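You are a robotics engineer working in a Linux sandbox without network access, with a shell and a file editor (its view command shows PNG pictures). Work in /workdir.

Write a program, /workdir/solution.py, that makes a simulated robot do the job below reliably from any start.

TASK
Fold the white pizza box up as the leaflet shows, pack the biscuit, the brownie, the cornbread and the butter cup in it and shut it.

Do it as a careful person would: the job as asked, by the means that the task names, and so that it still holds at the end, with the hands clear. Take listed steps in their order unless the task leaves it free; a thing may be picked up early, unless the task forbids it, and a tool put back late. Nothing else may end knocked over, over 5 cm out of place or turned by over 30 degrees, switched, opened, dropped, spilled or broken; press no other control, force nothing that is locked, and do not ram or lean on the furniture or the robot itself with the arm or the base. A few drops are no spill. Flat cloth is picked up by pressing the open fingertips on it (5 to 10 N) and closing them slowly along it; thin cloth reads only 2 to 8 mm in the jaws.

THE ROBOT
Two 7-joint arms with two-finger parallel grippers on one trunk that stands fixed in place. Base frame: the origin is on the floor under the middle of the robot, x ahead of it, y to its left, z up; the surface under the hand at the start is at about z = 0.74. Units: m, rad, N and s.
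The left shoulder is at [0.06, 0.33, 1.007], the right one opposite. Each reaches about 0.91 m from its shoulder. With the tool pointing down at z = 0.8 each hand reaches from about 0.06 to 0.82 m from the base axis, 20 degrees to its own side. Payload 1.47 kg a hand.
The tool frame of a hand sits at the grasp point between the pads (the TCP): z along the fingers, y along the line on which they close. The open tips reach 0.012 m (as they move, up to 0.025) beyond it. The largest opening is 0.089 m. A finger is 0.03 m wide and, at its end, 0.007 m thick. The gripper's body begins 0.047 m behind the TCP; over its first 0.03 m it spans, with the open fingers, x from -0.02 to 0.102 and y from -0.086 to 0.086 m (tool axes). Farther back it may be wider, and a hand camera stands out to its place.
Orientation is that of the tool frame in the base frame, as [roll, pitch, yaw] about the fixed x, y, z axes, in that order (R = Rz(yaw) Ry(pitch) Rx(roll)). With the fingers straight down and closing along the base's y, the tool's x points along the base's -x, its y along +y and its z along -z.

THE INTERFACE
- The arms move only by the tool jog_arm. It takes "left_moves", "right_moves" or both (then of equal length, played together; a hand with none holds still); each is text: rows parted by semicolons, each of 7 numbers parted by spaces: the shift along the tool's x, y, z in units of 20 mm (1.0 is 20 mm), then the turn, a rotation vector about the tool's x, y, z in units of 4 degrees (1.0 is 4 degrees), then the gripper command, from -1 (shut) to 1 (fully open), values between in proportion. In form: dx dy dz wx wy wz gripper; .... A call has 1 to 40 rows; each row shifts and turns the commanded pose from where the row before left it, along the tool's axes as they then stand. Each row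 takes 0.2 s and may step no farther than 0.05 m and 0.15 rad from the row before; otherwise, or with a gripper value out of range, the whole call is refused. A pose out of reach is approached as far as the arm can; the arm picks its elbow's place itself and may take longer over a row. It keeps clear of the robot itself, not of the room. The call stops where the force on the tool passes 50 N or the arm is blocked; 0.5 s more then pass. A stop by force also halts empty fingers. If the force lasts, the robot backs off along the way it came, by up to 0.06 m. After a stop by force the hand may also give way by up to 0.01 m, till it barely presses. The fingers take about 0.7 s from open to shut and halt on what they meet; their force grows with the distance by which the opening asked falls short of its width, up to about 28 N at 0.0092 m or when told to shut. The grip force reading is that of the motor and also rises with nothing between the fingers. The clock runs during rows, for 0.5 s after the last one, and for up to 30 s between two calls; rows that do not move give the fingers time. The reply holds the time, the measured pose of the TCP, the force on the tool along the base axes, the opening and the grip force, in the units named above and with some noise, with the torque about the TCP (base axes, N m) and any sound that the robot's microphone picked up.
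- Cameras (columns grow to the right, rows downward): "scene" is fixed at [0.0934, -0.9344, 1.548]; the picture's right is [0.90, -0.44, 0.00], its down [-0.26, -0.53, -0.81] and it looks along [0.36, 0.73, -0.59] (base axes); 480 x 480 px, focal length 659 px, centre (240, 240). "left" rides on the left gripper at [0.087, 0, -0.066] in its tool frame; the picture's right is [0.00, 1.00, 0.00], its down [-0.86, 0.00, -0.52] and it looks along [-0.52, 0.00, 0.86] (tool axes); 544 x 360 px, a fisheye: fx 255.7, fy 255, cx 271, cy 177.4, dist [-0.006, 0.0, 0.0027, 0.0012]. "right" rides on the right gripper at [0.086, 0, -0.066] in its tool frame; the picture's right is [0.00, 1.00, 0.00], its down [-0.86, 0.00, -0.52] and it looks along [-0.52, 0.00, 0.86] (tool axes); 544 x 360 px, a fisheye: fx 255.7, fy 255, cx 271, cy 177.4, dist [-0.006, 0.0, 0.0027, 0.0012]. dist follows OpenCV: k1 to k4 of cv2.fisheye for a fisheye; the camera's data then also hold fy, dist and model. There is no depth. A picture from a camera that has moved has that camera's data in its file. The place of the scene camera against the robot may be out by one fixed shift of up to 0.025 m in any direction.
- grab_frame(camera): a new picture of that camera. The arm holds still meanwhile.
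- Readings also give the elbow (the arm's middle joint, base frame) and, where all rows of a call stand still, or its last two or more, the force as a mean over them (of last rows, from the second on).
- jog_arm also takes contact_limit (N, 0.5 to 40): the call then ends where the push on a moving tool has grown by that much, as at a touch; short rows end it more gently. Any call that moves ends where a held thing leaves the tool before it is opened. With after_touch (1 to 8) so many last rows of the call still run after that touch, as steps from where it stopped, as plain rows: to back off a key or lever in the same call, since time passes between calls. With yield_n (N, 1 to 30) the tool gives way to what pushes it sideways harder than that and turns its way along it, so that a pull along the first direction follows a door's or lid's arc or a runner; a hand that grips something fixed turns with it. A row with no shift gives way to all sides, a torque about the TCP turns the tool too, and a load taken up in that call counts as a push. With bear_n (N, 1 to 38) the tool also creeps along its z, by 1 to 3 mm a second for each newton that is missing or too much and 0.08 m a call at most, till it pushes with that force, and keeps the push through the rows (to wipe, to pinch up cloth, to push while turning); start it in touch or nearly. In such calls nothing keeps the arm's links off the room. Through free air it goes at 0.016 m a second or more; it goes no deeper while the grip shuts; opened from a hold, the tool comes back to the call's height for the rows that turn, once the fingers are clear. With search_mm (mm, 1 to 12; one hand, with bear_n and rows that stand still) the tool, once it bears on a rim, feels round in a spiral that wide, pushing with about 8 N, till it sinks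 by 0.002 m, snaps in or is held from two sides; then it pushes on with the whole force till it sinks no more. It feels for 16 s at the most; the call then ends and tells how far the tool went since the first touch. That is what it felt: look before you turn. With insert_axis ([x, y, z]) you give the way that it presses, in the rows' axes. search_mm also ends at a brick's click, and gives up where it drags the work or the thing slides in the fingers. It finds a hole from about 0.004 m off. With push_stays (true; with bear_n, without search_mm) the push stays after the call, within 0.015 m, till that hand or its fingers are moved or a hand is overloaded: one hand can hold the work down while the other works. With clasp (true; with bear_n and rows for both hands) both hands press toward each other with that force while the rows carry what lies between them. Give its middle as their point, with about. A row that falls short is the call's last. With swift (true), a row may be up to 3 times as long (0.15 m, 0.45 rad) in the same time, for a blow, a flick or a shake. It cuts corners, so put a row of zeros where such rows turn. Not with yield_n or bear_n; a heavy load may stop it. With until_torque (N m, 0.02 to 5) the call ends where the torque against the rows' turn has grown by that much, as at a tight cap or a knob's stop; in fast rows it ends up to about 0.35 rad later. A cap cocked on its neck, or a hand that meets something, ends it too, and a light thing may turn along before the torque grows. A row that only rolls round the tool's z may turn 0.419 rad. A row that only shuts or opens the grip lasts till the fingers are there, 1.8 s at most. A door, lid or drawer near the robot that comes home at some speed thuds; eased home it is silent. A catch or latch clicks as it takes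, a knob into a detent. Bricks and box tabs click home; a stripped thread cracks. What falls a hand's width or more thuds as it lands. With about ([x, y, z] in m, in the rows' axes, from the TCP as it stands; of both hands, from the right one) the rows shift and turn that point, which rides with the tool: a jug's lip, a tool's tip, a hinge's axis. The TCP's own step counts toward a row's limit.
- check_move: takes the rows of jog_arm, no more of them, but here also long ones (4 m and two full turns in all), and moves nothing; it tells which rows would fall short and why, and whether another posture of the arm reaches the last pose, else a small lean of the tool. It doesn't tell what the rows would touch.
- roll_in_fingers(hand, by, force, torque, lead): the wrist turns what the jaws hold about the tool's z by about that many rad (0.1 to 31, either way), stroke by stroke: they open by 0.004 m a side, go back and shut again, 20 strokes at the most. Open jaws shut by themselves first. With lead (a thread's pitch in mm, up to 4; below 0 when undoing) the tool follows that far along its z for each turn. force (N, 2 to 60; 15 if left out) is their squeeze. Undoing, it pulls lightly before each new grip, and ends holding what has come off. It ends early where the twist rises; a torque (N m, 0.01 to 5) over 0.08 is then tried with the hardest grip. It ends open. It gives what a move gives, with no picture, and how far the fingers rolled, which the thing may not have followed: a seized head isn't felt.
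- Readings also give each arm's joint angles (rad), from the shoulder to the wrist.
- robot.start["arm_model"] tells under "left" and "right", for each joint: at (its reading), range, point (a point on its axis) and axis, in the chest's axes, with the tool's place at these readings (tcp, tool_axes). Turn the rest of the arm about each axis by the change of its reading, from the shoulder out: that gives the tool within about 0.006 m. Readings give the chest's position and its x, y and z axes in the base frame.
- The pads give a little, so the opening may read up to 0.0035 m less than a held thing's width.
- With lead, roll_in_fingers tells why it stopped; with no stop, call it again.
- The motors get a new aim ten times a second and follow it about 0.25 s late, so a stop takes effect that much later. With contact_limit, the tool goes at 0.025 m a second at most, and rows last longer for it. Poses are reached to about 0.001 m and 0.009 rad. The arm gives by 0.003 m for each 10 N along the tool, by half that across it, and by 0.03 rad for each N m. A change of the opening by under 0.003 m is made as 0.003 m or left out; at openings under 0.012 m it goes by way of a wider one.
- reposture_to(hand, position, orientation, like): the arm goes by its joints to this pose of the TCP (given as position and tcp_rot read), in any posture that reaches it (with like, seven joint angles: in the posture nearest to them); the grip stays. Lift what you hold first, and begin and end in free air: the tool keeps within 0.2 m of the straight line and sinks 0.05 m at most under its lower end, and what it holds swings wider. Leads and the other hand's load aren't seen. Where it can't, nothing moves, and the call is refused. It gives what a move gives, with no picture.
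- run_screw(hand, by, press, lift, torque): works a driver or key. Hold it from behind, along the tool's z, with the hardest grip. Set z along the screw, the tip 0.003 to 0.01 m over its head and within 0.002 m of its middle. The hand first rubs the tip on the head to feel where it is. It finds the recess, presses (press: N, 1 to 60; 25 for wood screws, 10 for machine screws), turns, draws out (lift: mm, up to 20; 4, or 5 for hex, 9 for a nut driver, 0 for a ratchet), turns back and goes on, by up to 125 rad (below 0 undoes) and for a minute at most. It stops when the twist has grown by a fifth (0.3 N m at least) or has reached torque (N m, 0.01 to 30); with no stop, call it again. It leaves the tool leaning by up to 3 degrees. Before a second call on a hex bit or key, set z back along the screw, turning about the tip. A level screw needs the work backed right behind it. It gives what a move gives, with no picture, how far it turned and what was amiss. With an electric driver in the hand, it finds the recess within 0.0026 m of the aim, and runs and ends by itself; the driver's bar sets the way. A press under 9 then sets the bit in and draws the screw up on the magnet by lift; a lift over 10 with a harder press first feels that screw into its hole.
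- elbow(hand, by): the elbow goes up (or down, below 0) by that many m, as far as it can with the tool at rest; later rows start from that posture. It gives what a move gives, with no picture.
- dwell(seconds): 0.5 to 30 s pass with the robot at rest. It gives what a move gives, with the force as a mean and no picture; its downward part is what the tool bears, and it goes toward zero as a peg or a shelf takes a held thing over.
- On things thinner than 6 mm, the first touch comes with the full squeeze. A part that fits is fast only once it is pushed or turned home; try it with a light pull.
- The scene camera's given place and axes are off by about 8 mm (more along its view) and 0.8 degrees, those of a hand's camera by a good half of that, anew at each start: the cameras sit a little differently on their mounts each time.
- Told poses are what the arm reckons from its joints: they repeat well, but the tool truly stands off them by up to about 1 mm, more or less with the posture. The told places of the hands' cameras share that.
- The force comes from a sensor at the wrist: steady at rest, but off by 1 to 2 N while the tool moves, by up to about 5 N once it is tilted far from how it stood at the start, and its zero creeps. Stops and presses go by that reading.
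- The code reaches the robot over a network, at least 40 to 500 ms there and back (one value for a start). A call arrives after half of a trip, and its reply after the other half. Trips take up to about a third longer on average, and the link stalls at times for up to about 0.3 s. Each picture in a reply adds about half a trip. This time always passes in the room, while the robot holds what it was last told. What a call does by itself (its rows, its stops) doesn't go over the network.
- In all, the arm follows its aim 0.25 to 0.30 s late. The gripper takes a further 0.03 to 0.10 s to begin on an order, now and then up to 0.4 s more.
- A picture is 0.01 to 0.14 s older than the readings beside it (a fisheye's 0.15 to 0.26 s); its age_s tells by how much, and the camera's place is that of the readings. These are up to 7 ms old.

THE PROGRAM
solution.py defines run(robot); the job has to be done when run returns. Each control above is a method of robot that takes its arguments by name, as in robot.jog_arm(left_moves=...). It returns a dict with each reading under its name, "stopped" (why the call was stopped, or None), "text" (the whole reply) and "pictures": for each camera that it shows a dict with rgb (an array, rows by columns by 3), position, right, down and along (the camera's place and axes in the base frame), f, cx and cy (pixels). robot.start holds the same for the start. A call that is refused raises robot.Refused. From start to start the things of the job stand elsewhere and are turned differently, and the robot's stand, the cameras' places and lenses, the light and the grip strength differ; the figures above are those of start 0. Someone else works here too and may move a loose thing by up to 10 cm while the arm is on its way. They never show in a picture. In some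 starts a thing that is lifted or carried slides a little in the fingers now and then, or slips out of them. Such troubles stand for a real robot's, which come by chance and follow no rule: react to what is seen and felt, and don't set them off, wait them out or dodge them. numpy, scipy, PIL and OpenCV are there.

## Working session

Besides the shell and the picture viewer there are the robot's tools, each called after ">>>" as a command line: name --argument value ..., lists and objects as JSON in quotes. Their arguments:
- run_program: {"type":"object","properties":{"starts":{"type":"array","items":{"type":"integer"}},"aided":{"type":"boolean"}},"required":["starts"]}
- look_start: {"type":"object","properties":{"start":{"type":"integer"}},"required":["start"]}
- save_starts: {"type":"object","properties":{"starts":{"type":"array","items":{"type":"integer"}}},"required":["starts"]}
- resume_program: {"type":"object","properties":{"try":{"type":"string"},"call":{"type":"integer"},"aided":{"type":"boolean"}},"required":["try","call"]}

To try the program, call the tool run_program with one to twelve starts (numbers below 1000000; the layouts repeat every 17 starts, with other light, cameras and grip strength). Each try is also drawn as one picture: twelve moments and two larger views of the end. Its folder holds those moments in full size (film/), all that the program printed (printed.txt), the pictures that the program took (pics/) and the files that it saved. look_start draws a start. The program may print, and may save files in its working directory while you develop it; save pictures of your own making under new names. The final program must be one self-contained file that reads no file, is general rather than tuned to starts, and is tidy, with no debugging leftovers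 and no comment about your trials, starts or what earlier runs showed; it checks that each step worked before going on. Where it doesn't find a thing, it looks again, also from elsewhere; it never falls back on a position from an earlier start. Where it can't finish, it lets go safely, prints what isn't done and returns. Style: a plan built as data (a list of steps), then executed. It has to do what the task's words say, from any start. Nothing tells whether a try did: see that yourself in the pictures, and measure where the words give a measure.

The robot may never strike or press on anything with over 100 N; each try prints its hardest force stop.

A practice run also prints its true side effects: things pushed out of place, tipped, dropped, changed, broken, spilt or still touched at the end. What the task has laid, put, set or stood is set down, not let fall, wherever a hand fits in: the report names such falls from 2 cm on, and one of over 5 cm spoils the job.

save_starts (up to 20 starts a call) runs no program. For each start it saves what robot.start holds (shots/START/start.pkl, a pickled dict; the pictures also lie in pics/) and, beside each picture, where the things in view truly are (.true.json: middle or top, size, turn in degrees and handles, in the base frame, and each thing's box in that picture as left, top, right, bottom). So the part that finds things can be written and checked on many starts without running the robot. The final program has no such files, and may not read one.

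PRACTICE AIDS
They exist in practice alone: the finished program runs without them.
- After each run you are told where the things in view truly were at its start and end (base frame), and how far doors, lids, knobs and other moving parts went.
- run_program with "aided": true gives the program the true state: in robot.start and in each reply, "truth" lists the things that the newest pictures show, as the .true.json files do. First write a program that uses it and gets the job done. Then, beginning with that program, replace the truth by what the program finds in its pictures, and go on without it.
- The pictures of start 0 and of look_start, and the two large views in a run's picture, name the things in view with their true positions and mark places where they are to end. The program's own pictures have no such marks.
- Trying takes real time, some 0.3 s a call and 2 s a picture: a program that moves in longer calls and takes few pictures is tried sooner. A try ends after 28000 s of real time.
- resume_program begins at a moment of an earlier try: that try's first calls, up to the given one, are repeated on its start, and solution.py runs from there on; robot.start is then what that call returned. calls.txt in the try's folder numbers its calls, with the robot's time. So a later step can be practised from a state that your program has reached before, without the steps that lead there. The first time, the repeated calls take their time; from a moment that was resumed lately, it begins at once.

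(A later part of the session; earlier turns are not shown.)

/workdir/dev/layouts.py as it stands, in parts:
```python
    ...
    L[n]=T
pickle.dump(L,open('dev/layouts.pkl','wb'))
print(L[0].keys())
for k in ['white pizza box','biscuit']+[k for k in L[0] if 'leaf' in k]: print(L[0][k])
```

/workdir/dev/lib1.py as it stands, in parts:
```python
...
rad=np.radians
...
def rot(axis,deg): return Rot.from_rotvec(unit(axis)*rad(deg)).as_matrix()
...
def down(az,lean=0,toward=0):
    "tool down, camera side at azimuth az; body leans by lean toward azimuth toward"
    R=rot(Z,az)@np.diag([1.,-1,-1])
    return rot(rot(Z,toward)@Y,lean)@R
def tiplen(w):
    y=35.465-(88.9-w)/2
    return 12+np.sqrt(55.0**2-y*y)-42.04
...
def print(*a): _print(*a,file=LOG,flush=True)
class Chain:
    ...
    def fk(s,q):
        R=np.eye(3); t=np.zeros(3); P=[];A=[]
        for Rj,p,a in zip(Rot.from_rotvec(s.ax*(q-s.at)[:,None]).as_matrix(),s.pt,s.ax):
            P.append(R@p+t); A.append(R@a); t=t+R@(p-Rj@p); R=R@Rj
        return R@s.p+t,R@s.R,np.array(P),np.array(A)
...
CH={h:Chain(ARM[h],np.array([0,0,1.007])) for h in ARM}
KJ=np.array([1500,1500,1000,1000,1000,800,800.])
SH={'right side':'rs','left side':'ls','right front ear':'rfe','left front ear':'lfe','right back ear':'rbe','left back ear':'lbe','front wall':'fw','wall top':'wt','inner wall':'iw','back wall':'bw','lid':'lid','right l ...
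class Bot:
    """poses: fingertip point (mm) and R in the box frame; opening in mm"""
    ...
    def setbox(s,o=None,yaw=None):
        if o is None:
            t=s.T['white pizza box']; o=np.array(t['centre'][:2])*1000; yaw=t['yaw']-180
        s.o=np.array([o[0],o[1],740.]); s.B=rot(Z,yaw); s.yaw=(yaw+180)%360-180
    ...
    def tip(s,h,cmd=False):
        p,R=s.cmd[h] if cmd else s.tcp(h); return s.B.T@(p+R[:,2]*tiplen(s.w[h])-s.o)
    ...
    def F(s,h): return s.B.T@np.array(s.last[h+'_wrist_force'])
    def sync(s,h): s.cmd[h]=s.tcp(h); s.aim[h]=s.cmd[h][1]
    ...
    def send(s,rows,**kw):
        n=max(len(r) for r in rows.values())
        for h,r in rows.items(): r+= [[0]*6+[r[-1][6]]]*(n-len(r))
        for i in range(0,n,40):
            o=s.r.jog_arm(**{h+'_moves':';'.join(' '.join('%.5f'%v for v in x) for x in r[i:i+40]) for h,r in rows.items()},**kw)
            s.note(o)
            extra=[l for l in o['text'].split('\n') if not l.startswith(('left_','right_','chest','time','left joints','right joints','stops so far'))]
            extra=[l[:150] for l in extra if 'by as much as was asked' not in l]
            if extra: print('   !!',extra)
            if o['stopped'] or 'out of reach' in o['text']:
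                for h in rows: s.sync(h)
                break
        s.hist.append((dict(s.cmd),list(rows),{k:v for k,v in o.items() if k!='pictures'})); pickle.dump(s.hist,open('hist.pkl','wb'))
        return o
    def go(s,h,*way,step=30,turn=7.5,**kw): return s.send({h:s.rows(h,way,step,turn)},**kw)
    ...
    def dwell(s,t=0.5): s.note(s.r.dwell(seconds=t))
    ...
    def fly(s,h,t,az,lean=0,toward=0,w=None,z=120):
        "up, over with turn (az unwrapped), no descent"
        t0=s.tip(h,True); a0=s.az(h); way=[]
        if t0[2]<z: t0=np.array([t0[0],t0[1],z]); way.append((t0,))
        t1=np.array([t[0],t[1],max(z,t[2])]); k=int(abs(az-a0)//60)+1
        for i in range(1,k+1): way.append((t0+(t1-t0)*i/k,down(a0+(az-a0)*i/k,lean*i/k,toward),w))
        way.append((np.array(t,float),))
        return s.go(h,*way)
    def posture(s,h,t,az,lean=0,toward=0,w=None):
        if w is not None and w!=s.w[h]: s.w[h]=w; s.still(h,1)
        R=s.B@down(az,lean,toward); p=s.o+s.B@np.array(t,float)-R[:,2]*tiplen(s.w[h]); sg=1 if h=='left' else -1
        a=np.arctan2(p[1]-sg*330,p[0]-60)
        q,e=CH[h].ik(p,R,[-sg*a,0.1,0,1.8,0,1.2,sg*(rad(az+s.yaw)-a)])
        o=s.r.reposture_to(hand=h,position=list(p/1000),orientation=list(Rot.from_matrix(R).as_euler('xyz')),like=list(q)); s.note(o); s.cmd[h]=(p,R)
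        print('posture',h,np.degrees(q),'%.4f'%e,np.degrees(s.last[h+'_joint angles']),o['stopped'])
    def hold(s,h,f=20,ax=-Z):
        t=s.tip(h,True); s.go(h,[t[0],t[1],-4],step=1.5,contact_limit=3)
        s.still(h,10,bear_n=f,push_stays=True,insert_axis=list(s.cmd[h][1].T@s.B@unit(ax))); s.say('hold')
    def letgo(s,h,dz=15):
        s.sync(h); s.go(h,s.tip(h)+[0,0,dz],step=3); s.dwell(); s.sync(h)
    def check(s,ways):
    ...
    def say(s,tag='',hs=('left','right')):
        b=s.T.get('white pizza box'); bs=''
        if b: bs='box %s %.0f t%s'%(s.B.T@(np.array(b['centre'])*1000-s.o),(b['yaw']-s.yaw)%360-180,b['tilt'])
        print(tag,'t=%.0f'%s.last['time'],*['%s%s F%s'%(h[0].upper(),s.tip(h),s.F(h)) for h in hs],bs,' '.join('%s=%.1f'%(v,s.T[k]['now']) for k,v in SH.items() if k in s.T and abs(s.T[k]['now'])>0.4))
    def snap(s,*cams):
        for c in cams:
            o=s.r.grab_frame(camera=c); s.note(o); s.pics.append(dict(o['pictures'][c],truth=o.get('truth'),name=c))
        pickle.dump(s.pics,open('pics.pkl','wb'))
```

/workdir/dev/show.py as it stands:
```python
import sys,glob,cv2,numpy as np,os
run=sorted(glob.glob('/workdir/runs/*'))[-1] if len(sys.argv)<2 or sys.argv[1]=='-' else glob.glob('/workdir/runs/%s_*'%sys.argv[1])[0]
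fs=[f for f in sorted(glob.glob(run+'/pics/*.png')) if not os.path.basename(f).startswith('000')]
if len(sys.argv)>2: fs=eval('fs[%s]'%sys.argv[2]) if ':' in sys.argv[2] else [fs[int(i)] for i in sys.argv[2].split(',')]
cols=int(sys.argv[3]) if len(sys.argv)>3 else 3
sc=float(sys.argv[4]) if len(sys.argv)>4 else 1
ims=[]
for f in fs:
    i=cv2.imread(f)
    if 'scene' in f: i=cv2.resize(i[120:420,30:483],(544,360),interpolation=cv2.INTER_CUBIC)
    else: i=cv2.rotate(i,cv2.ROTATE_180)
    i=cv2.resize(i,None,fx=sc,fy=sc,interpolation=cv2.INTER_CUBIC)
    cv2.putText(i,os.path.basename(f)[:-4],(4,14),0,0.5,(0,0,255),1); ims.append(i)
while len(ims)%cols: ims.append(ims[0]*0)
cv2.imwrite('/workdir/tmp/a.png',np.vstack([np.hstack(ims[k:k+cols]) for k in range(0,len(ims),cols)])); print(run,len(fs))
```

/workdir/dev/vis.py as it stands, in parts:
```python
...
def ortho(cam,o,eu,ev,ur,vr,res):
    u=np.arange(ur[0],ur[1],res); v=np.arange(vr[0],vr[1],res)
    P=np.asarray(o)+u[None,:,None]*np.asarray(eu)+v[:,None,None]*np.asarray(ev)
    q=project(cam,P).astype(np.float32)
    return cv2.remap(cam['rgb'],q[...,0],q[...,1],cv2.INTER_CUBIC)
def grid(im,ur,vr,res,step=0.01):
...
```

```bash
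cd /workdir; cat > dev/lay2.py <<'E'
import sys; sys.path.insert(0,'dev')
import pickle,numpy as np,cv2
from vis import *
L=pickle.load(open('dev/layouts.pkl','rb')); ims=[]
for n in range(17):
    s=pickle.load(open(f'shots/{n}/start.pkl','rb')); b=L[n]['white pizza box']; y=np.radians(b['yaw']-180); o=np.array(b['centre']); o[2]=0.74
    eu=np.array([np.cos(y),np.sin(y),0]); ev=np.array([-np.sin(y),np.cos(y),0])
    im=ortho(s['pictures']['right'],o,eu,-ev,(-0.25,0.36),(-0.38,0.48),0.0025); im=np.ascontiguousarray(im)
    x=int(0.45/0.0025); cv2.line(im,(x,0),(x,400),(255,0,0),1); cv2.putText(im,str(n),(3,15),0,0.6,(255,0,0),2); ims.append(im)
    print(n,(o[:2]*1000).round(),round((b['yaw'])%360-180),' '.join('%s(%d,%d,%d)'%(k[:3],*(np.array([eu,ev])@(np.array(L[n][k]['centre'])-o)*1000),(L[n][k]['yaw']-b['yaw'])%180) for k in ['biscuit','brownie','cornbread','butter cup'] if k in L[n]))
ims.append(ims[0]*0)
cv2.imwrite('tmp/a.png',np.vstack([np.hstack(ims[k:k+6]) for k in (0,6,12)])[...,::-1])
E
python3 dev/lay2.py
```

```text
0 [528. -17.] -3 bis(-124,255,172) bro(43,252,9) cor(232,214,88) but(142,213,18)
1 [ 519. -238.] 13 bis(-45,304,91) bro(33,293,67) cor(205,305,109) but(254,179,154)
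2 [ 638. -263.] -22 bis(-153,243,97) bro(-189,125,114) cor(-60,287,99) but(62,340,13)
3 [481.  19.] 7 bis(-129,180,136) bro(33,257,158) cor(220,145,42) but(-45,259,156)
4 [ 641. -220.] 6 bis(-118,312,135) bro(-8,332,106) cor(147,259,76) but(271,282,100)
5 [ 546. -208.] -21 bis(-189,264,90) bro(54,254,72) cor(194,401,83) but(84,357,172)
6 [ 553. -237.] 1 bis(-204,166,105) bro(-194,298,50) cor(-31,274,77) but(123,219,45)
7 [ 539. -199.] 7 bis(-146,260,168) bro(59,262,68) cor(144,222,63) but(279,264,2)
8 [ 455. -169.] -24 bis(58,354,110) bro(-103,257,119) cor(123,289,153) but(-148,196,111)
9 [ 572. -250.] -9 bis(-120,269,34) bro(24,265,90) cor(119,273,16) but(205,324,21)
10 [ 620. -101.] 2 bis(-117,238,107) bro(-41,242,80) cor(96,248,125) but(199,210,119)
11 [ 547. -102.] -37 bis(-125,273,83) bro(-293,155,88) cor(-50,331,97) but(-220,212,15)
12 [ 442. -111.] -8 bis(-146,264,11) bro(-71,248,105) cor(65,255,78) but(161,287,140)
13 [ 615. -146.] -14 bis(-141,202,96) bro(-52,230,95) cor(39,258,114) but(116,259,10)
14 [ 494. -236.] -22 bis(-188,229,74) bro(14,279,64) cor(-95,247,52) but(143,257,32)
15 [ 617. -198.] 7 bis(-119,242,24) bro(9,357,39) cor(29,256,93) but(117,282,119)
16 [ 595. -142.] -19 bis(-203,147,82) bro(-7,254,81) cor(-101,255,143) but(79,334,73)
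```

View /workdir/tmp/a.png

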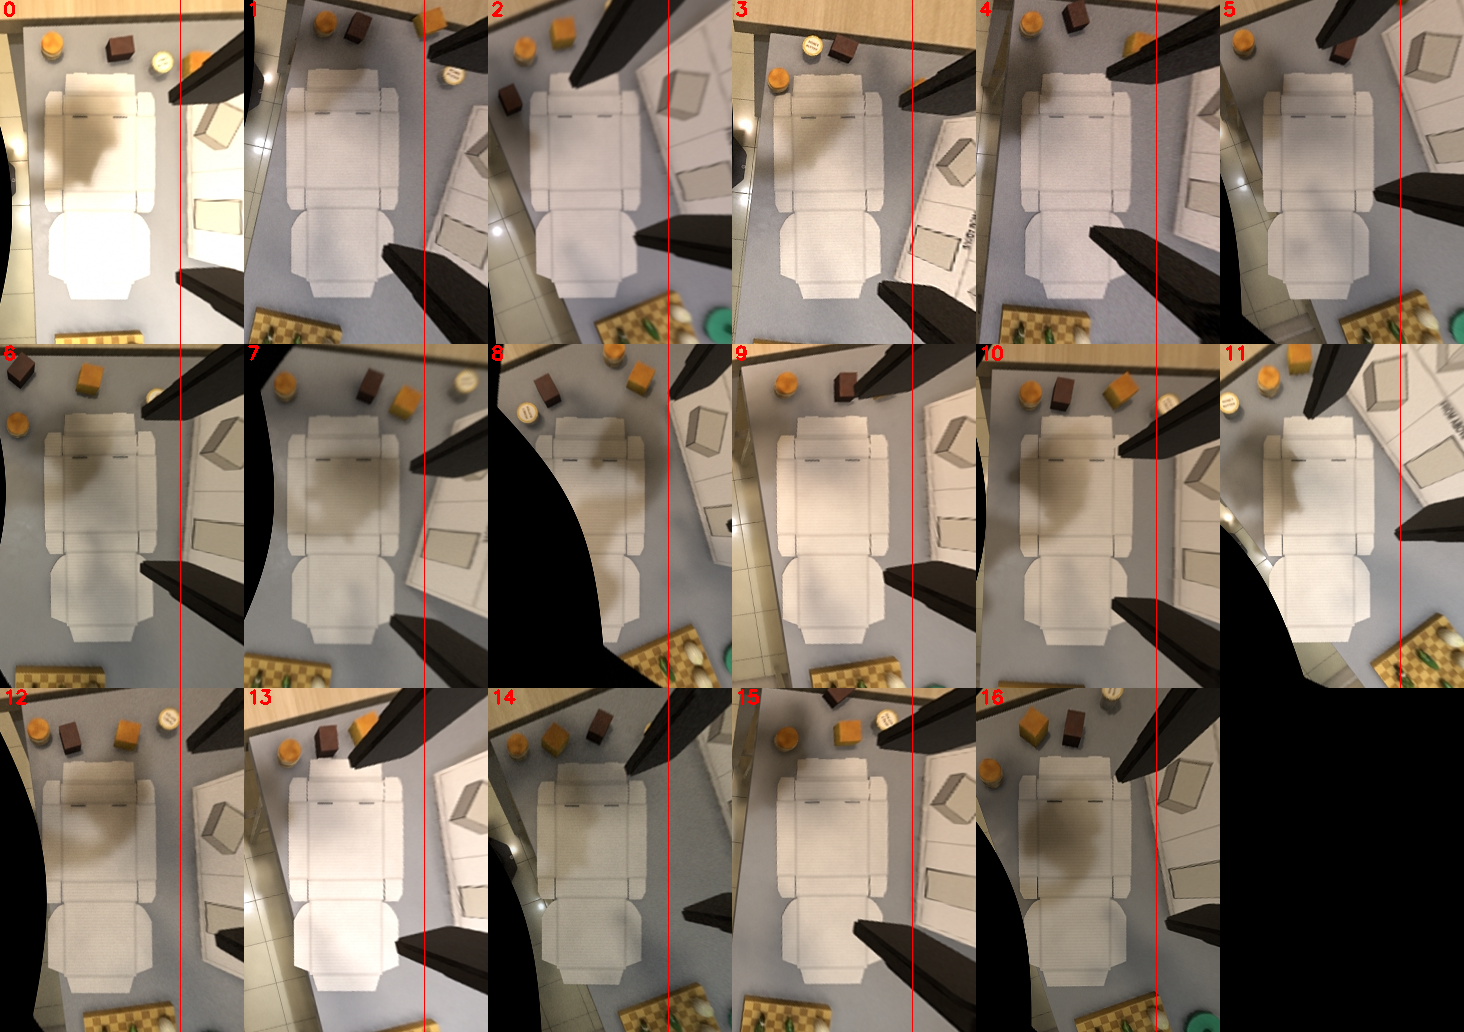

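```bash
cd /workdir; cat > dev/st.py <<'E'
L,R='left','right'
def walk(b,h,E,d,az,s=1,f=18,rise=3.7,lean0=0):
    "E edge point (xy), d inward; returns wp function for the second corner and its table point"
    d=np.array(d,float); a=np.cross(Z,d)
    def wp(c,corner,lean=0,roll=0,yaw=0,push=0,fz=0):
        Q=rot(a,-lean-lean0)@rot(Z,yaw*s)@rot(d,roll*s)
        return (c+15*corner*s*a-Q@(15*corner*s*a+6.5*d),Q@down(az),None,push*d+fz*Z)
    E=np.array([E[0],E[1],0.])
    b.fly(h,wp(E-7*d+6*Z,0)[0],az,z=70); b.go(h,wp(E-4*d+4*Z,1,yaw=-7))
    b.go(h,wp(E-4*d-3*Z,1,yaw=-7),step=1,contact_limit=3)
    t=E+Z*b.tip(h)[2]
    b.go(h,wp(t,1,yaw=-7,fz=-1),wp(t,1,yaw=-7,push=f,fz=-4),step=2); b.say('pre',[h])
    b.go(h,wp(t+rise*Z,1,0,7,-7,f,-1),step=1); b.say('roll',[h])
    b.go(h,wp(t+rise*Z,1,0,7,0,f,-1),wp(t,-1,0,7,7,f,-1),step=1); b.say('yaw',[h])
    return lambda dp,lean,push,fz: wp(t+dp,-1,lean,7,7,push,fz)
def side_at(sg,V,a,lean):
    "sg -1 near, +1 far"
    d=-sg*X; e=-d*np.cos(rad(a))+Z*np.sin(rad(a)); n=-d*np.sin(rad(a))-Z*np.cos(rad(a))
    Q=rot(np.cross(Z,d),-lean)
    c=np.array([91*sg,V,1.4])+1.4*n+(e*47.5-4*Q@Z if a<90-lean else e*np.interp(a,[90,120],[43,40]))
    return (c-Q@(6.5*d),Q@down(-90))
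E
cat > dev/e5.py <<'E'
def run(robot):
    b=Bot(robot); b.setbox([528,-17.5],-2.7)
    b.posture(R,[-50,-200,200],-90,w=0); b.posture(L,[-20,200,140],90,35,90)
    b.fly(R,[-20,60,90],-90); b.snap('left')
    b.go(R,([-20,60,90],down(-45)),([-20,60,90],down(0)),[-20,110,90]); b.snap('left'); b.say()
    b.go(R,([-20,110,90],down(0),40)); b.dwell(1); b.snap('left'); b.say()
    b.go(R,([-20,110,90],down(0),88)); b.dwell(1); b.snap('left'); b.say()
    b.go(R,([-20,0,90],down(0),0)); b.fly(R,[-100,-150,100],-90)
    b.fly(L,[-20,30,12],90,30,110,w=0)
    b.hold(L,30,[-0.2,0.2,-1])
    r=47; V=-50; sg=1; d=-sg*X
    arc=lambda a:d*r*(1-np.cos(rad(a)))+Z*r*np.sin(rad(a))
    w=walk(b,R,[139*sg,V],d,-90,s=-sg)
    for a in (6,9,12,15,18,22,26,30,40,50,60):
        b.go(R,w(arc(a)-arc(4.5),0,26 if a<30 else 18,min(6,a/3)-1),step=2); b.say(a,[R])
        if b.F(R)@d>-1: break
    b.snap('scene','right')
    if b.T['left side']['now']>20:
        for wait in (0,4,8,16,30,60):
            b.go(R,*[side_at(sg,V,a,0) for a in np.linspace(60,135,10)]); b.say('peak',[R])
            for k in range(0,wait,30): b.dwell(min(30,wait))
            b.say('held %d'%wait,[R])
            b.go(R,*[side_at(sg,V,a,0) for a in np.linspace(135,60,10)]); b.say('back',[R])
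    b.say()
E
cat dev/lib1.py dev/st.py dev/e5.py > solution.py
```

```text
(no output)
```

>>> run_program --starts '[0]' --aided true

```text
start 0: the program ran to its end; ended at 224 s after 55 calls; force stops 0; side effects: pie box is still touched; picture: runs/018_start0/film.png
truly, at the start (base frame, m): white pizza box middle [0.528, -0.017, 0.741], turned 177.0 degrees; biscuit middle [0.417, 0.245, 0.752], turned -11.0 degrees; white pizza box inside top [0.528, -0.019, 0.743], turned 177.0 degrees; brownie middle [0.585, 0.233, 0.751], turned 6.0 degrees; cornbread middle [0.771, 0.185, 0.752], turned 85.0 degrees; butter cup middle [0.681, 0.189, 0.75], turned 15.0 degrees; white pizza box right back ear middle [0.407, -0.132, 0.741], turned to 0.0 degrees (shut 90.0, open 0.0); white pizza box back wall middle [0.522, -0.138, 0.741], turned to -0.0 degrees (shut 90.0, open 0.0); white pizza box right side middle [0.413, -0.012, 0.741], turned to 0.0 degrees (shut 90.0, open 0.0); white pizza box right lid wing middle [0.411, -0.252, 0.741], turned to 0.0 degrees (shut 90.0, open 0.0); white pizza box lid middle [0.517, -0.253, 0.741], turned to 0.0 degrees (shut 90.0, open 0.0); white pizza box left back ear middle [0.638, -0.143, 0.741], turned to 0.0 degrees (shut 90.0, open 0.0); white pizza box left side middle [0.644, -0.023, 0.741], turned to 0.0 degrees (shut 90.0, open 0.0); white pizza box right front ear middle [0.419, 0.11, 0.741], turned to -0.0 degrees (shut 90.0, open 0.0); white pizza box left lid wing middle [0.622, -0.262, 0.741], turned to 0.0 degrees (shut 90.0, open 0.0); white pizza box front wall middle [0.534, 0.103, 0.741], turned to -0.0 degrees (shut 90.0, open 0.0)
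truly, at the end (base frame, m): white pizza box middle [0.529, -0.018, 0.741], turned 176.0 degrees; biscuit middle [0.417, 0.245, 0.752], turned -11.0 degrees; white pizza box inside top [0.529, -0.02, 0.743], turned 176.0 degrees; brownie middle [0.585, 0.233, 0.751], turned 6.0 degrees; cornbread middle [0.771, 0.185, 0.752], turned 85.0 degrees; butter cup middle [0.681, 0.189, 0.75], turned 15.0 degrees; white pizza box left side middle [0.625, -0.025, 0.765], turned to 78.3 degrees (shut 90.0, open 0.0); white pizza box left back ear middle [0.617, -0.145, 0.765], turned to 0.0 degrees (shut 90.0, open 0.0); white pizza box front wall middle [0.537, 0.102, 0.742], turned to 0.0 degrees (shut 90.0, open 0.0); white pizza box right side middle [0.414, -0.011, 0.742], turned to 0.0 degrees (shut 90.0, open 0.0); white pizza box wall top middle [0.539, 0.129, 0.742], turned to -0.0 degrees (shut 90.0, open 0.0); white pizza box right front ear middle [0.422, 0.111, 0.742], turned to 0.0 degrees (shut 90.0, open 0.0); white pizza box inner wall middle [0.541, 0.156, 0.742], turned to -0.0 degrees (shut 90.0, open 0.0); white pizza box left front ear middle [0.633, 0.097, 0.765], turned to 0.0 degrees (shut 90.0, open 0.0); white pizza box back wall middle [0.521, -0.139, 0.741], turned to 0.0 degrees (shut 90.0, open 0.0); leaflet middle [0.842, -0.081, 0.873], turned -92.0 degrees
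truly, parts that move: white pizza box right back ear turns from 90 (shut) to 0 (open) degrees: 0 at the start, 0 to 0 on the way, 0 at the end; white pizza box back wall turns from 90 (shut) to 0 (open) degrees: -0 at the start, -0 to -0 on the way, 0 at the end; white pizza box right side turns from 90 (shut) to 0 (open) degrees: 0 at the start, 0 to 0 on the way, 0 at the end; white pizza box right lid wing turns from 90 (shut) to 0 (open) degrees: 0 at the start, 0 to 0 on the way, 0 at the end; white pizza box lid turns from 90 (shut) to 0 (open) degrees: 0 at the start, 0 to 0 on the way, 0 at the end; white pizza box left back ear turns from 90 (shut) to 0 (open) degrees: 0 at the start, 0 to 0 on the way, 0 at the end; white pizza box left side turns from 90 (shut) to 0 (open) degrees: 0 at the start, 0 to 131.8 on the way, 78.3 at the end; white pizza box right front ear turns from 90 (shut) to 0 (open) degrees: -0 at the start, -0 to -0 on the way, 0 at the end
```

```bash
cd /workdir; cat $(ls -d runs/*|tail -1)/log.txt | cut -c1-170; python3 dev/show.py - 0:4 2 1.3
```

```text
posture right [ 15.7  -8.2   0.  126.4   0.   61.8 108.4] 0.0000 [ 11.7  -8.2   3.7 126.3   0.9  61.9 107.6] None
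posture left [  3.5   8.1   0.  124.9  44.1  55.6  62.3] 0.0000 [  4.3   8.3  -0.9 124.9  44.4  55.7  62.1] None
 t=20 L[-20.  199.8 139.6] F[-0.5 -0.2 -1. ] R[-19.7 110.   90.4] F[ 0.2 -0.3  0.1] box [-0.   0.5  1. ] -0 t0 
 t=24 L[-20.  199.9 139.6] F[-0.5 -0.2 -1. ] R[-20.  110.1  89.9] F[ 0.  -0.1 -0.1] box [-0.   0.5  1. ] -0 t0 
 t=28 L[-20.  199.9 139.6] F[-0.6 -0.1 -1. ] R[-19.9 109.7  89.7] F[-0.2 -0.1  0. ] box [-0.   0.5  1. ] -0 t0 
hold t=40 L[-19.7  29.9   9.7] F[-7.5  0.5 33.3] R[-100.1 -150.3  100.7] F[ 0.  -0.4  0. ] box [ 1.  -0.5  1. ] -0 t0 
pre t=49 R[146.1 -49.2   0.3] F[10.4 -1.4  3.4] box [ 1.  -0.5  1. ] -0 t0 
roll t=51 R[145.7 -49.    1.9] F[10.8 -0.3  0.9] box [ 1.  -0.5  1. ] -0 t0 ls=3.8
yaw t=53 R[146.1 -50.9   1.9] F[12.5 -0.8  0.3] box [ 1.  -0.5  1. ] -0 t0 ls=3.9
6 t=54 R[145.2 -51.6   2. ] F[14.3 -1.7  0.6] box [ 0.  -0.5  1. ] -0 t0 ls=3.9
9 t=55 R[144.8 -52.    2.8] F[14.1 -2.9 -1.3] box [ 0.  -0.5  1. ] -0 t0 ls=5.1
12 t=56 R[143.8 -52.2   5.2] F[14.  -2.7 -1.7] box [ 0.  -0.5  1. ] -0 t0 ls=8.0
15 t=57 R[143.6 -52.2   6.8] F[12.6 -3.7 -2.3] box [ 0.  -0.5  1. ] -1 t0 ls=10.0
18 t=58 R[142.7 -52.6   9.8] F[13.1 -3.7 -2.5] box [ 0.  -0.5  1. ] -1 t0 ls=13.6
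22 t=60 R[142.  -52.3  13.1] F[11.6 -4.  -1.5] box [-1.  -0.5  1. ] -1 t0 ls=18.9
26 t=61 R[140.1 -52.5  17.3] F[12.8 -3.2 -1. ] box [-1.  -0.5  1. ] -1 t0 ls=24.5
30 t=62 R[139.  -52.4  20.2] F[ 8.8 -3.4 -2.3] box [-1.  -0.5  1. ] -1 t0 ls=28.2
40 t=64 R[134.4 -52.2  27.3] F[ 7.5 -3.8 -1. ] box [-1.  -0.5  1. ] -1 t0 ls=38.8
50 t=66 R[128.5 -52.1  33.7] F[ 7.  -4.   0.4] box [-1.  -0.5  1. ] -1 t0 ls=49.5
60 t=68 R[121.5 -51.2  38.8] F[ 6.  -3.7  0.4] box [-1.  -0.5  1. ] -1 t0 ls=60.3
peak t=71 R[ 71.  -49.3  34.6] F[ 2.  -0.7  3.7] box [-1.  -0.5  1. ] -1 t0 ls=127.8
held 0 t=71 R[ 71.  -49.3  34.6] F[ 2.  -0.7  3.7] box [-1.  -0.5  1. ] -1 t0 ls=127.8
back t=74 R[121.7 -50.1  39.2] F[0.5 0.  0. ] box [-1.  -0.5  1. ] -1 t0 ls=65.2
peak t=76 R[ 70.2 -49.6  34.1] F[ 2.4 -1.2  3.4] box [ 0.  -0.5  1. ] -1 t0 ls=129.2
held 4 t=81 R[ 69.7 -49.6  33.7] F[ 2.2 -1.1  3.1] box [ 0.  -0.5  1. ] -1 t0 ls=130.1
back t=84 R[121.3 -50.3  39.2] F[ 0.  -0.2  0.2] box [ 0.  -0.5  1. ] -1 t0 ls=75.5
peak t=87 R[ 70.3 -49.4  33.5] F[2.5 0.3 2. ] box [ 0.  -0.5  1. ] -1 t0 ls=129.7
held 8 t=95 R[ 70.2 -49.5  33.4] F[2.5 0.3 1.8] box [ 0.  -0.5  1. ] -1 t0 ls=129.9
back t=98 R[121.3 -49.3  38.6] F[ 0.1 -0.1 -0.3] box [ 0.  -0.5  1. ] -1 t0 ls=77.0
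peak t=101 R[ 70.  -49.4  33.3] F[ 1.7 -0.1  2.9] box [ 0.  -0.5  1. ] -1 t0 ls=130.5
held 16 t=118 R[ 70.2 -49.5  33.2] F[ 2.1 -0.   2.8] box [ 0.  -0.5  1. ] -1 t0 ls=130.5
back t=120 R[121.8 -50.   39.3] F[-0.2  0.3 -0.2] box [ 0.  -0.5  1. ] -1 t0 ls=77.5
peak t=123 R[ 69.3 -49.5  33. ] F[ 2.3 -0.1  2.4] box [ 0.  -0.5  1. ] -1 t0 ls=131.8
held 30 t=154 R[ 69.6 -49.6  33. ] F[2.2 0.1 2.6] box [ 0.  -0.5  1. ] -1 t0 ls=131.8
back t=157 R[121.6 -49.9  39.1] F[ 0.2  0.1 -0.2] box [ 1.  -0.5  1. ] -1 t0 ls=78.3
peak t=159 R[ 69.7 -49.6  33.1] F[1.9 0.5 2.2] box [ 1.  -0.5  1. ] -1 t0 ls=131.5
held 60 t=221 R[ 70.4 -50.1  32.9] F[1.9 0.4 2.8] box [ 1.  -0.5  1. ] -1 t0 ls=131.4
back t=224 R[122.  -49.7  39.2] F[ 0.2 -0.4  0.1] box [ 1.  -0.5  1. ] -1 t0 ls=78.3
 t=224 L[-18.   29.4   9.8] F[-3.5 -1.3 31.1] R[122.  -49.7  39.2] F[ 0.2 -0.4  0.1] box [ 1.  -0.5  1. ] -1 t0 ls=78.3
/workdir/runs/018_start0 4
```

View /workdir/tmp/a.png

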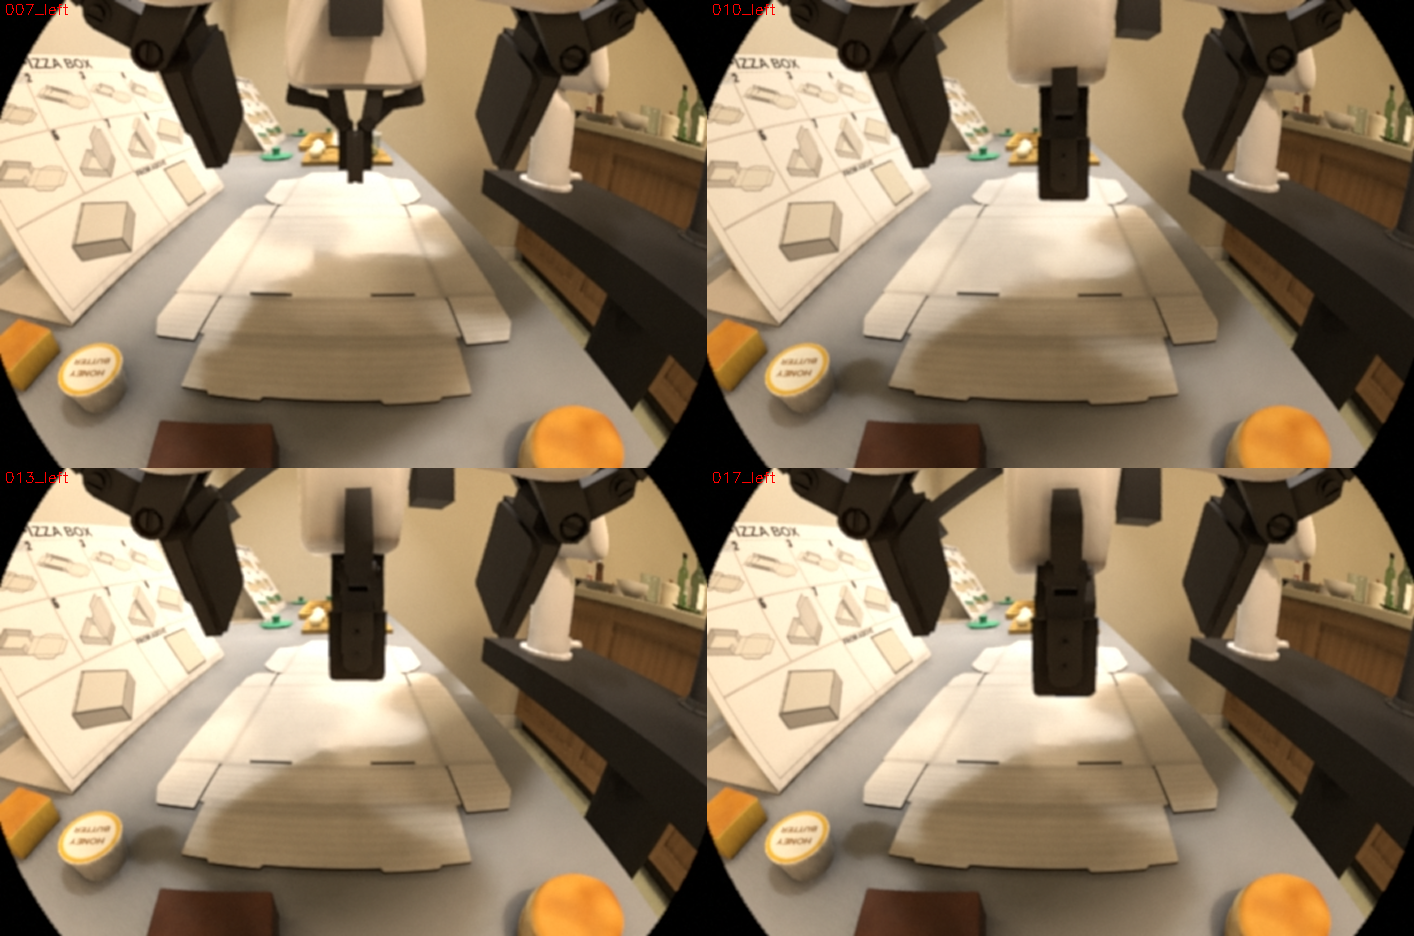

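```bash
cd /workdir; cat > tmp/m.py <<'E'
import sys; sys.path.insert(0,'dev')
import pickle,numpy as np,cv2
from vis import *
P=pickle.load(open('runs/018_start0/pics.pkl','rb'))
y=np.radians(-2.7); eu=np.array([np.cos(y),np.sin(y),0]); ev=np.array([-np.sin(y),np.cos(y),0]); o=np.array([.528,-.0175,.74]); Z=np.array([0,0,1.])
ims=[]
for p,v in ((P[0],0.06+0.012),(P[1],0.11+0.007)):
    ur,vr=(-0.07,0.07),(-0.13,0.01)
    im=ortho(p,o-0.02*eu+v*ev+0.09*Z,eu,-Z,ur,vr,0.0002); im=(255*(im/255.)**0.6).astype(np.uint8)
    ims.append(grid(im,ur,vr,0.0002))
cv2.imwrite('tmp/a.png',np.hstack(ims)[...,::-1])
E
python3 tmp/m.py
```

```text
(no output)
```

View /workdir/tmp/a.png

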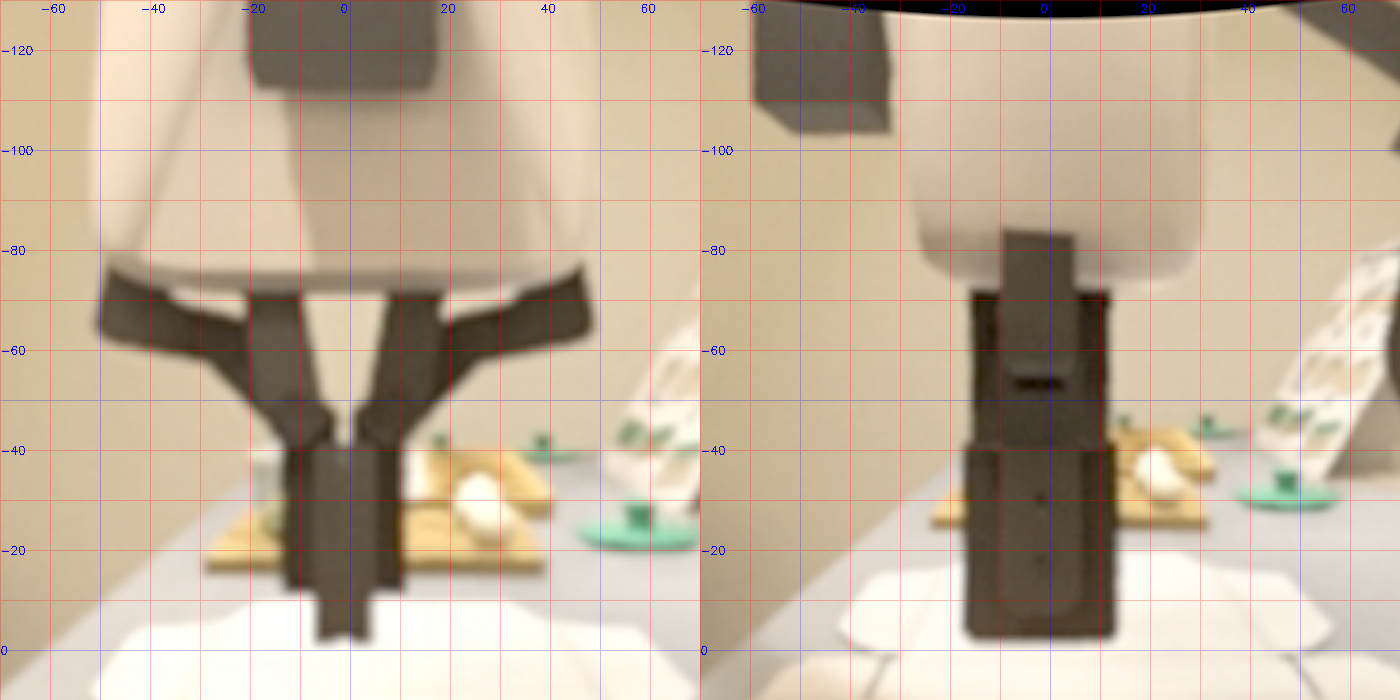

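```bash
cd /workdir/tmp; cat > fit.py <<'E'
exec(open('../dev/lib1.py').read()); print=_print
np.set_printoptions(precision=3)
A=[];y=[];T=[]
for r in ('013','014','015','016','017','018'):
    try: H=pickle.load(open(f'../runs/{r}_start0/hist.pkl','rb'))
    except Exception as e: continue
    for cmd,hs,o in H:
        h='right'
        if h not in hs or o['stopped']: continue
        p,Rc=cmd[h]; pm=np.array(o[h+'_position'])*1000; Rm=Rot.from_euler('xyz',o[h+'_tcp_rot']).as_matrix()
        F=np.array(o[h+'_wrist_force']); M=np.array(o[h+'_moment'])
        tp,_,P,Ax=CH[h].fk(np.array(o[h+'_joint angles']))
        J=np.vstack([np.cross(Ax,(tp-P)/1000).T,Ax.T]); tau=J.T@np.r_[F,M]
        e=np.r_[(pm-p),Rot.from_matrix(Rm@Rc.T).as_rotvec()*300]
        W=np.array([1000]*3+[300]*3)[:,None]
        A.append(W*J*tau); y.append(e); T.append((r,F,e))
A=np.vstack(A); y=np.concatenate(y)
from scipy.optimize import nnls
c,_=nnls(A,y); print(1/(c+1e-9),np.std(y.reshape(-1,6),0),np.std((y-A@c).reshape(-1,6),0))
G=np.array([[1,1,0,0,0,0,0],[0,0,1,1,0,0,0],[0,0,0,0,1,1,1.]]).T
c,_=nnls(A@G,y); print(1/c,np.std((y-A@G@c).reshape(-1,6),0))
np.set_printoptions(precision=1)
for t,p in list(zip(T,(A@G@c).reshape(-1,6)))[-32:-14]: print(*t,p)
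E
python3 fit.py
```

```text
[1.000e+09 4.935e+02 4.536e+02 1.136e+03 3.164e+02 3.316e+02 2.740e+01] [3.214 1.693 2.424 1.127 2.98  0.925] [1.099 0.654 0.97  0.784 1.202 0.762]
[ 822.425 1061.843  254.475] [1.151 0.667 1.118 0.91  1.255 1.038]
018 [-0.2 -0.2 -0.2] [ 0.1 -0.3 -0.4  0.1 -0.6 -0.6] [-0.1 -0.1 -0.1 -0.1  0.1  0. ]
018 [-0.1 -0.3 -0.5] [-1.  -0.1 -0.1  0.4 -0.9 -0.6] [-0.1 -0.2 -0.3 -0.2  0.2 -0.1]
018 [ 0.2 -0.4  0.1] [ 0.2 -0.3  0.6 -0.6 -0.4 -0. ] [ 0.1 -0.1  0.   0.  -0.  -0.1]
018 [0.4 0.  0. ] [-0.7  0.2  1.  -0.6 -1.   0.6] [ 0.1 -0.1  0.1  0.  -0.1 -0. ]
018 [-0.3 -0.4 -0.3] [-0.9  0.4  1.  -0.5 -1.1 -0.4] [-0.1 -0.3 -0.3 -0.1  0.2 -0.1]
018 [ 0.6 -0.4  2.5] [-0.5 -0.   3.2 -0.5 -2.  -0.7] [ 1.3 -0.1  1.9  0.3 -1.2 -0.2]
018 [10.3 -1.9  3.4] [ 6.1 -2.8  6.9 -0.3 -6.9 -2.2] [ 7.4 -3.2  6.3  0.8 -6.2 -1.6]
018 [10.8 -0.8  0.9] [ 4.9 -3.   5.2 -1.8 -6.4 -3. ] [ 6.7 -3.   4.9  0.7 -5.6 -1.9]
018 [12.4 -1.4  0.3] [ 5.6 -3.2  5.2 -0.5 -6.9  0.6] [ 7.4 -3.6  5.2  0.6 -6.2 -1.7]
018 [14.2 -2.4  0.6] [ 7.3 -5.6  5.7 -1.1 -8.7  0.2] [ 8.7 -4.8  6.   0.4 -7.2 -2. ]
018 [13.9 -3.6 -1.3] [ 7.1 -6.   3.6 -1.2 -6.6  0.5] [ 8.1 -6.   4.4 -0.2 -6.2 -2.2]
018 [13.9 -3.4 -1.7] [ 6.2 -6.3  3.1 -1.3 -6.4  0.5] [ 7.8 -5.9  4.  -0.3 -6.  -2.1]
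018 [12.4 -4.3 -2.3] [ 6.4 -6.5  1.8 -1.9 -5.4  0.6] [ 6.9 -6.5  2.9 -0.7 -5.  -2.2]
018 [12.9 -4.3 -2.5] [ 5.9 -6.9  2.  -2.  -4.8  0.6] [ 7.1 -6.6  2.9 -0.7 -5.1 -2.3]
018 [11.4 -4.5 -1.5] [ 6.2 -6.7  2.1 -2.1 -5.7 -1. ] [ 6.6 -6.4  2.9 -0.7 -4.7 -2.1]
018 [12.6 -3.8 -1. ] [ 5.6 -6.9  3.3 -1.5 -5.7 -1. ] [ 7.3 -5.9  3.8 -0.3 -5.5 -2.2]
018 [ 8.6 -3.8 -2.3] [ 3.1 -5.2  1.1 -2.9 -3.4 -0.7] [ 4.6 -5.3  1.2 -0.8 -3.  -1.7]
018 [ 7.3 -4.1 -1. ] [ 3.2 -5.   1.4 -2.9 -3.4 -0.7] [ 4.5 -5.1  1.6 -0.8 -2.9 -1.6]
```

```bash
cd /workdir/tmp; cat >> fit.py <<'E'
np.set_printoptions(precision=3)
print('----')
n=len(y)//6; Bc=np.tile(np.eye(6),(n,1))
for name,G in [('scale',(1/KJ)[:,None]*1000),('2',np.array([[1,1,1,1,0,0,0],[0,0,0,0,1,1,1.]]).T),('3',np.array([[1,1,0,0,0,0,0],[0,0,1,1,1,0,0],[0,0,0,0,0,1,1.]]).T),('7',np.eye(7)),('5',np.array([[1,0,1,0,0,0,0],[0,1,0,0,0,0,0],[0,0,0,1,0,0,0],[0,0,0,0,1,0,0],[0,0,0,0,0,1,1.]]).T)]:
    M=np.hstack([A@G,Bc]); w=np.ones(len(y))
    for i in range(10):
        c=np.linalg.lstsq(M*w[:,None],y*w,rcond=None)[0]; w=1/np.sqrt(1+((y-M@c)/0.7)**2)
    print(name,1/c[:-6],c[-6:],np.std((y-M@c).reshape(-1,6),0))
E
python3 fit.py | sed -n '/----/,$p'
```

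```text
----
scale [683.713] [-0.218  0.048  0.276  0.039  0.41  -0.142] [1.067 0.679 1.121 0.824 1.435 1.201]
2 [878.069 239.69 ] [-0.162  0.113  0.276  0.122  0.375 -0.011] [1.197 0.685 1.132 0.933 1.209 1.053]
3 [2080.306  531.549  586.832] [-0.149  0.132  0.356  0.069  0.401 -0.128] [1.091 0.658 1.231 0.788 1.403 1.122]
7 [-1758.107   656.501   344.137   837.944   375.666   308.413    27.267] [-0.175 -0.075  0.327  0.174  0.376 -0.151] [1.124 0.632 1.028 0.768 1.195 0.758]
5 [1008.616  719.415  784.958  122.295  340.099] [-0.221  0.12   0.283  0.171  0.439  0.068] [1.139 0.7   1.073 0.787 1.195 0.983]
```

```bash
cd /workdir; python3 - <<'E'
s=open('dev/lib1.py').read()
s=s.replace("KJ=np.array([1500,1500,1000,1000,1000,800,800.])","KJ=np.array([900,800,700,750,350,350,300.])")
s=s.replace("""    def hold(s,h,f=20,ax=-Z):
        t=s.tip(h,True); s.go(h,[t[0],t[1],-4],step=1.5,contact_limit=3)
""","""    def give(s,h,f):
        tp,R,P,A=CH[h].fk(np.array(s.last[h+'_joint angles'])); Jv=np.cross(A,(tp+R[:,2]*tiplen(s.w[h])-P)/1000)
        return s.B.T@Jv.T@(Jv@(s.B@np.array(f,float))/KJ)*1000
    def hold(s,h,f=30):
        t=s.tip(h,True); s.go(h,[t[0],t[1],-4],step=3,contact_limit=3); ax=s.give(h,-Z)
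""")
s=s.replace("""        s.sync(h); s.go(h,s.tip(h)+[0,0,dz],step=3); s.dwell(); s.sync(h)""","""        s.sync(h); g=-s.give(h,-s.F(h)); s.go(h,s.tip(h)+g,s.tip(h)+g+[0,0,dz],step=4); s.sync(h)""")
s=s.replace("(b['yaw']-s.yaw)%360-180,b['tilt'])","(b['yaw']-s.yaw)%360-180,b['tilt'])")
open('dev/lib1.py','w').write(s)
E
cat > dev/st.py <<'E'
L,R='left','right'
cs=lambda a:np.cos(rad(a)); sn=lambda a:np.sin(rad(a))
def walk(b,h,E,d,az,s=1,f=9,rise=3.7,lean0=0):
    "E edge point (xy), d inward; returns wp function for the second corner"
    d=np.array(d,float); a=np.cross(Z,d)
    def wp(c,corner,lean=0,roll=0,yaw=0,push=0,fz=0):
        Q=rot(a,-lean-lean0)@rot(Z,yaw*s)@rot(d,roll*s)
        return (c+15*corner*s*a-Q@(15*corner*s*a+6.5*d),Q@down(az),None,push*d+fz*Z)
    E=np.array([E[0],E[1],0.])
    b.fly(h,wp(E-5*d+6*Z,0)[0],az,z=70)
    b.go(h,wp(E-4*d+4*Z,1,yaw=-7),wp(E-4*d-3*Z,1,yaw=-7),step=1.5,contact_limit=3)
    t=E+Z*b.tip(h)[2]
    b.go(h,wp(t,1,yaw=-7,fz=-.5),wp(t,1,yaw=-7,push=f,fz=-2),step=2); b.say('pre',[h])
    b.go(h,wp(t+rise*Z,1,0,7,-7,f,0),step=1); b.say('roll',[h])
    b.go(h,wp(t+rise*Z,1,0,7,0,f,0),wp(t,-1,0,7,7,f,0),step=1); b.say('yaw',[h])
    return lambda dp,lean,push,fz: wp(t+dp,-1,lean,7,7,push,fz)
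def side_at(sg,V,a,lean,f=0):
    "sg -1 near, +1 far"
    d=-sg*X; e=-d*cs(a)+Z*sn(a); n=-d*sn(a)-Z*cs(a)
    Q=rot(np.cross(Z,d),-lean)
    c=np.array([91*sg,V,1.4])+1.4*n+(e*47.5-4*Q@Z if a<90-lean else e*np.interp(a,[90,120],[43,40]))
    return (c-Q@(6.5*d),Q@down(-90),None,-n*f)
def side(b,sg,V,lean=0):
    r=47; d=-sg*X
    arc=lambda a:d*r*(1-cs(a))+Z*r*sn(a)
    w=walk(b,R,[139*sg,V],d,-90,s=-sg)
    b.go(R,*[w(arc(a)-arc(4.5),min(lean,1.5*(a-5)),np.interp(a,[20,60],[13,5]),min(3,a/5)) for a in (6,9,12,15,18,22,26,30,40,50,60)],step=4); b.say('60',[R])
    b.go(R,*[side_at(sg,V,a,np.clip(120-a,0,lean),3) for a in np.linspace(70,137,8)]); b.dwell(6); b.say('peak',[R])
    b.go(R,*[side_at(sg,V,a,0) for a in (120,100,80,65)]); b.say('back')
def ear(b,h,su,sv,az,lean=0,toward=0,top=158):
    H=np.array([91*su,93*sv,10.])
    def at(a):
        e=sv*Y*cs(a)-su*X*sn(a); n=su*X*cs(a)+sv*Y*sn(a)
        return H+38*e+n*(1.4+max(15*abs(n[1])+6.3*abs(n[0]),8*abs(n[1])+12.5*abs(n[0])))
    b.fly(h,at(0)+su*X*18,az,lean,toward,z=70)
    for A in ((0,15,30),(45,60,75,90),(105,120,135,148,top)):
        b.go(h,*[at(a) for a in A],step=12); b.say('ear%d'%A[-1],[h])
    b.dwell(2); b.go(h,*[at(a) for a in (140,120,100,80,60)],at(60)+60*Z); b.say('ear',[h])
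def front(b,U=-40):
    w=walk(b,L,[-87,172],X,90,s=-1,f=5); r=90
    arc=lambda a:-Y*r*(1-cs(a))+Z*r*sn(a)
    for A in ((4,7,10,14),(18,22,26,30),(36,42,48,54,60)):
        b.go(L,*[w(arc(a)-arc(2.5),min(30,2*(a-3)),5,min(2.5,a/6)) for a in A],step=10); b.say('lift%d'%A[-1],[L])
    b.go(L,b.tip(L,True)-15*X,b.tip(L,True)-15*X+30*Z); b.say('off')
def fw_at(U,fw,wt,iw,lean,w=0,s=36,f=0):
    e=lambda a:Y*cs(a)+Z*sn(a); T=fw+wt+iw; n=e(T-90); Q=rot(X,-lean)
    c=np.array([U,96.5,1.4])+48*e(fw)+7*e(fw+wt)+1.4*n+(42.5*e(T)-5*Q@Z if T<90-lean else s*e(T))
    y=Q@Y; k=np.clip(0.5-(n@y)*2,0,1)
    if w is None: w=max(0,(np.array([U,98.5,45])-c)@y-6.3*k)
    return (c+y*(w/2+6.3*k),Q@down(0),w,-n*f)
def roll(b,U=-40):
    b.fly(L,fw_at(U,20,0,0,30)[0]+10*Y,0,30,90,z=100)
    b.go(L,*[fw_at(U,a,0,0,30,f=2) for a in np.linspace(20,90,10)]); b.say('up')
    b.go(L,fw_at(U,90,8,6,30,f=3)); b.dwell(5); b.say('up')
    b.snap('scene','right')
    for wt,iw,lean,w in [(30,12,30,10),(50,12,30,25),(70,12,28,45),(90,12,25,None),(92,30,18,None),(92,45,10,None),(92,60,5,None),(90,75,0,None),(90,90,0,8)]:
        b.go(L,fw_at(U,90,wt,iw,lean,w,f=5 if iw<40 else 2 if iw<70 else 0),step=4); b.say('roll %d %d w%.0f'%(wt,iw,b.last['left_gripper_width']*1000),[L])
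    b.snap('scene','right')
E
cat > dev/e6.py <<'E'
def run(robot):
    b=Bot(robot); b.setbox([528,-17.5],-2.7)
    b.posture(R,[-50,-200,200],-90,w=0); b.posture(L,[-20,150,140],90,25,100,w=0)
    b.fly(L,[0,20,14],90,25,100); b.hold(L,30)
    side(b,-1,-45,20); side(b,1,-45)
    ear(b,R,1,-1,-90); ear(b,R,-1,-1,-90); b.snap('scene')
    b.fly(R,[0,-50,14],-90,20,-90,z=70); b.hold(R,30); b.letgo(L); b.say()
    ear(b,L,1,1,90); ear(b,L,-1,1,90); b.snap('scene','right')
E
cat dev/lib1.py dev/st.py dev/e6.py > solution.py
```

```text
(no output)
```

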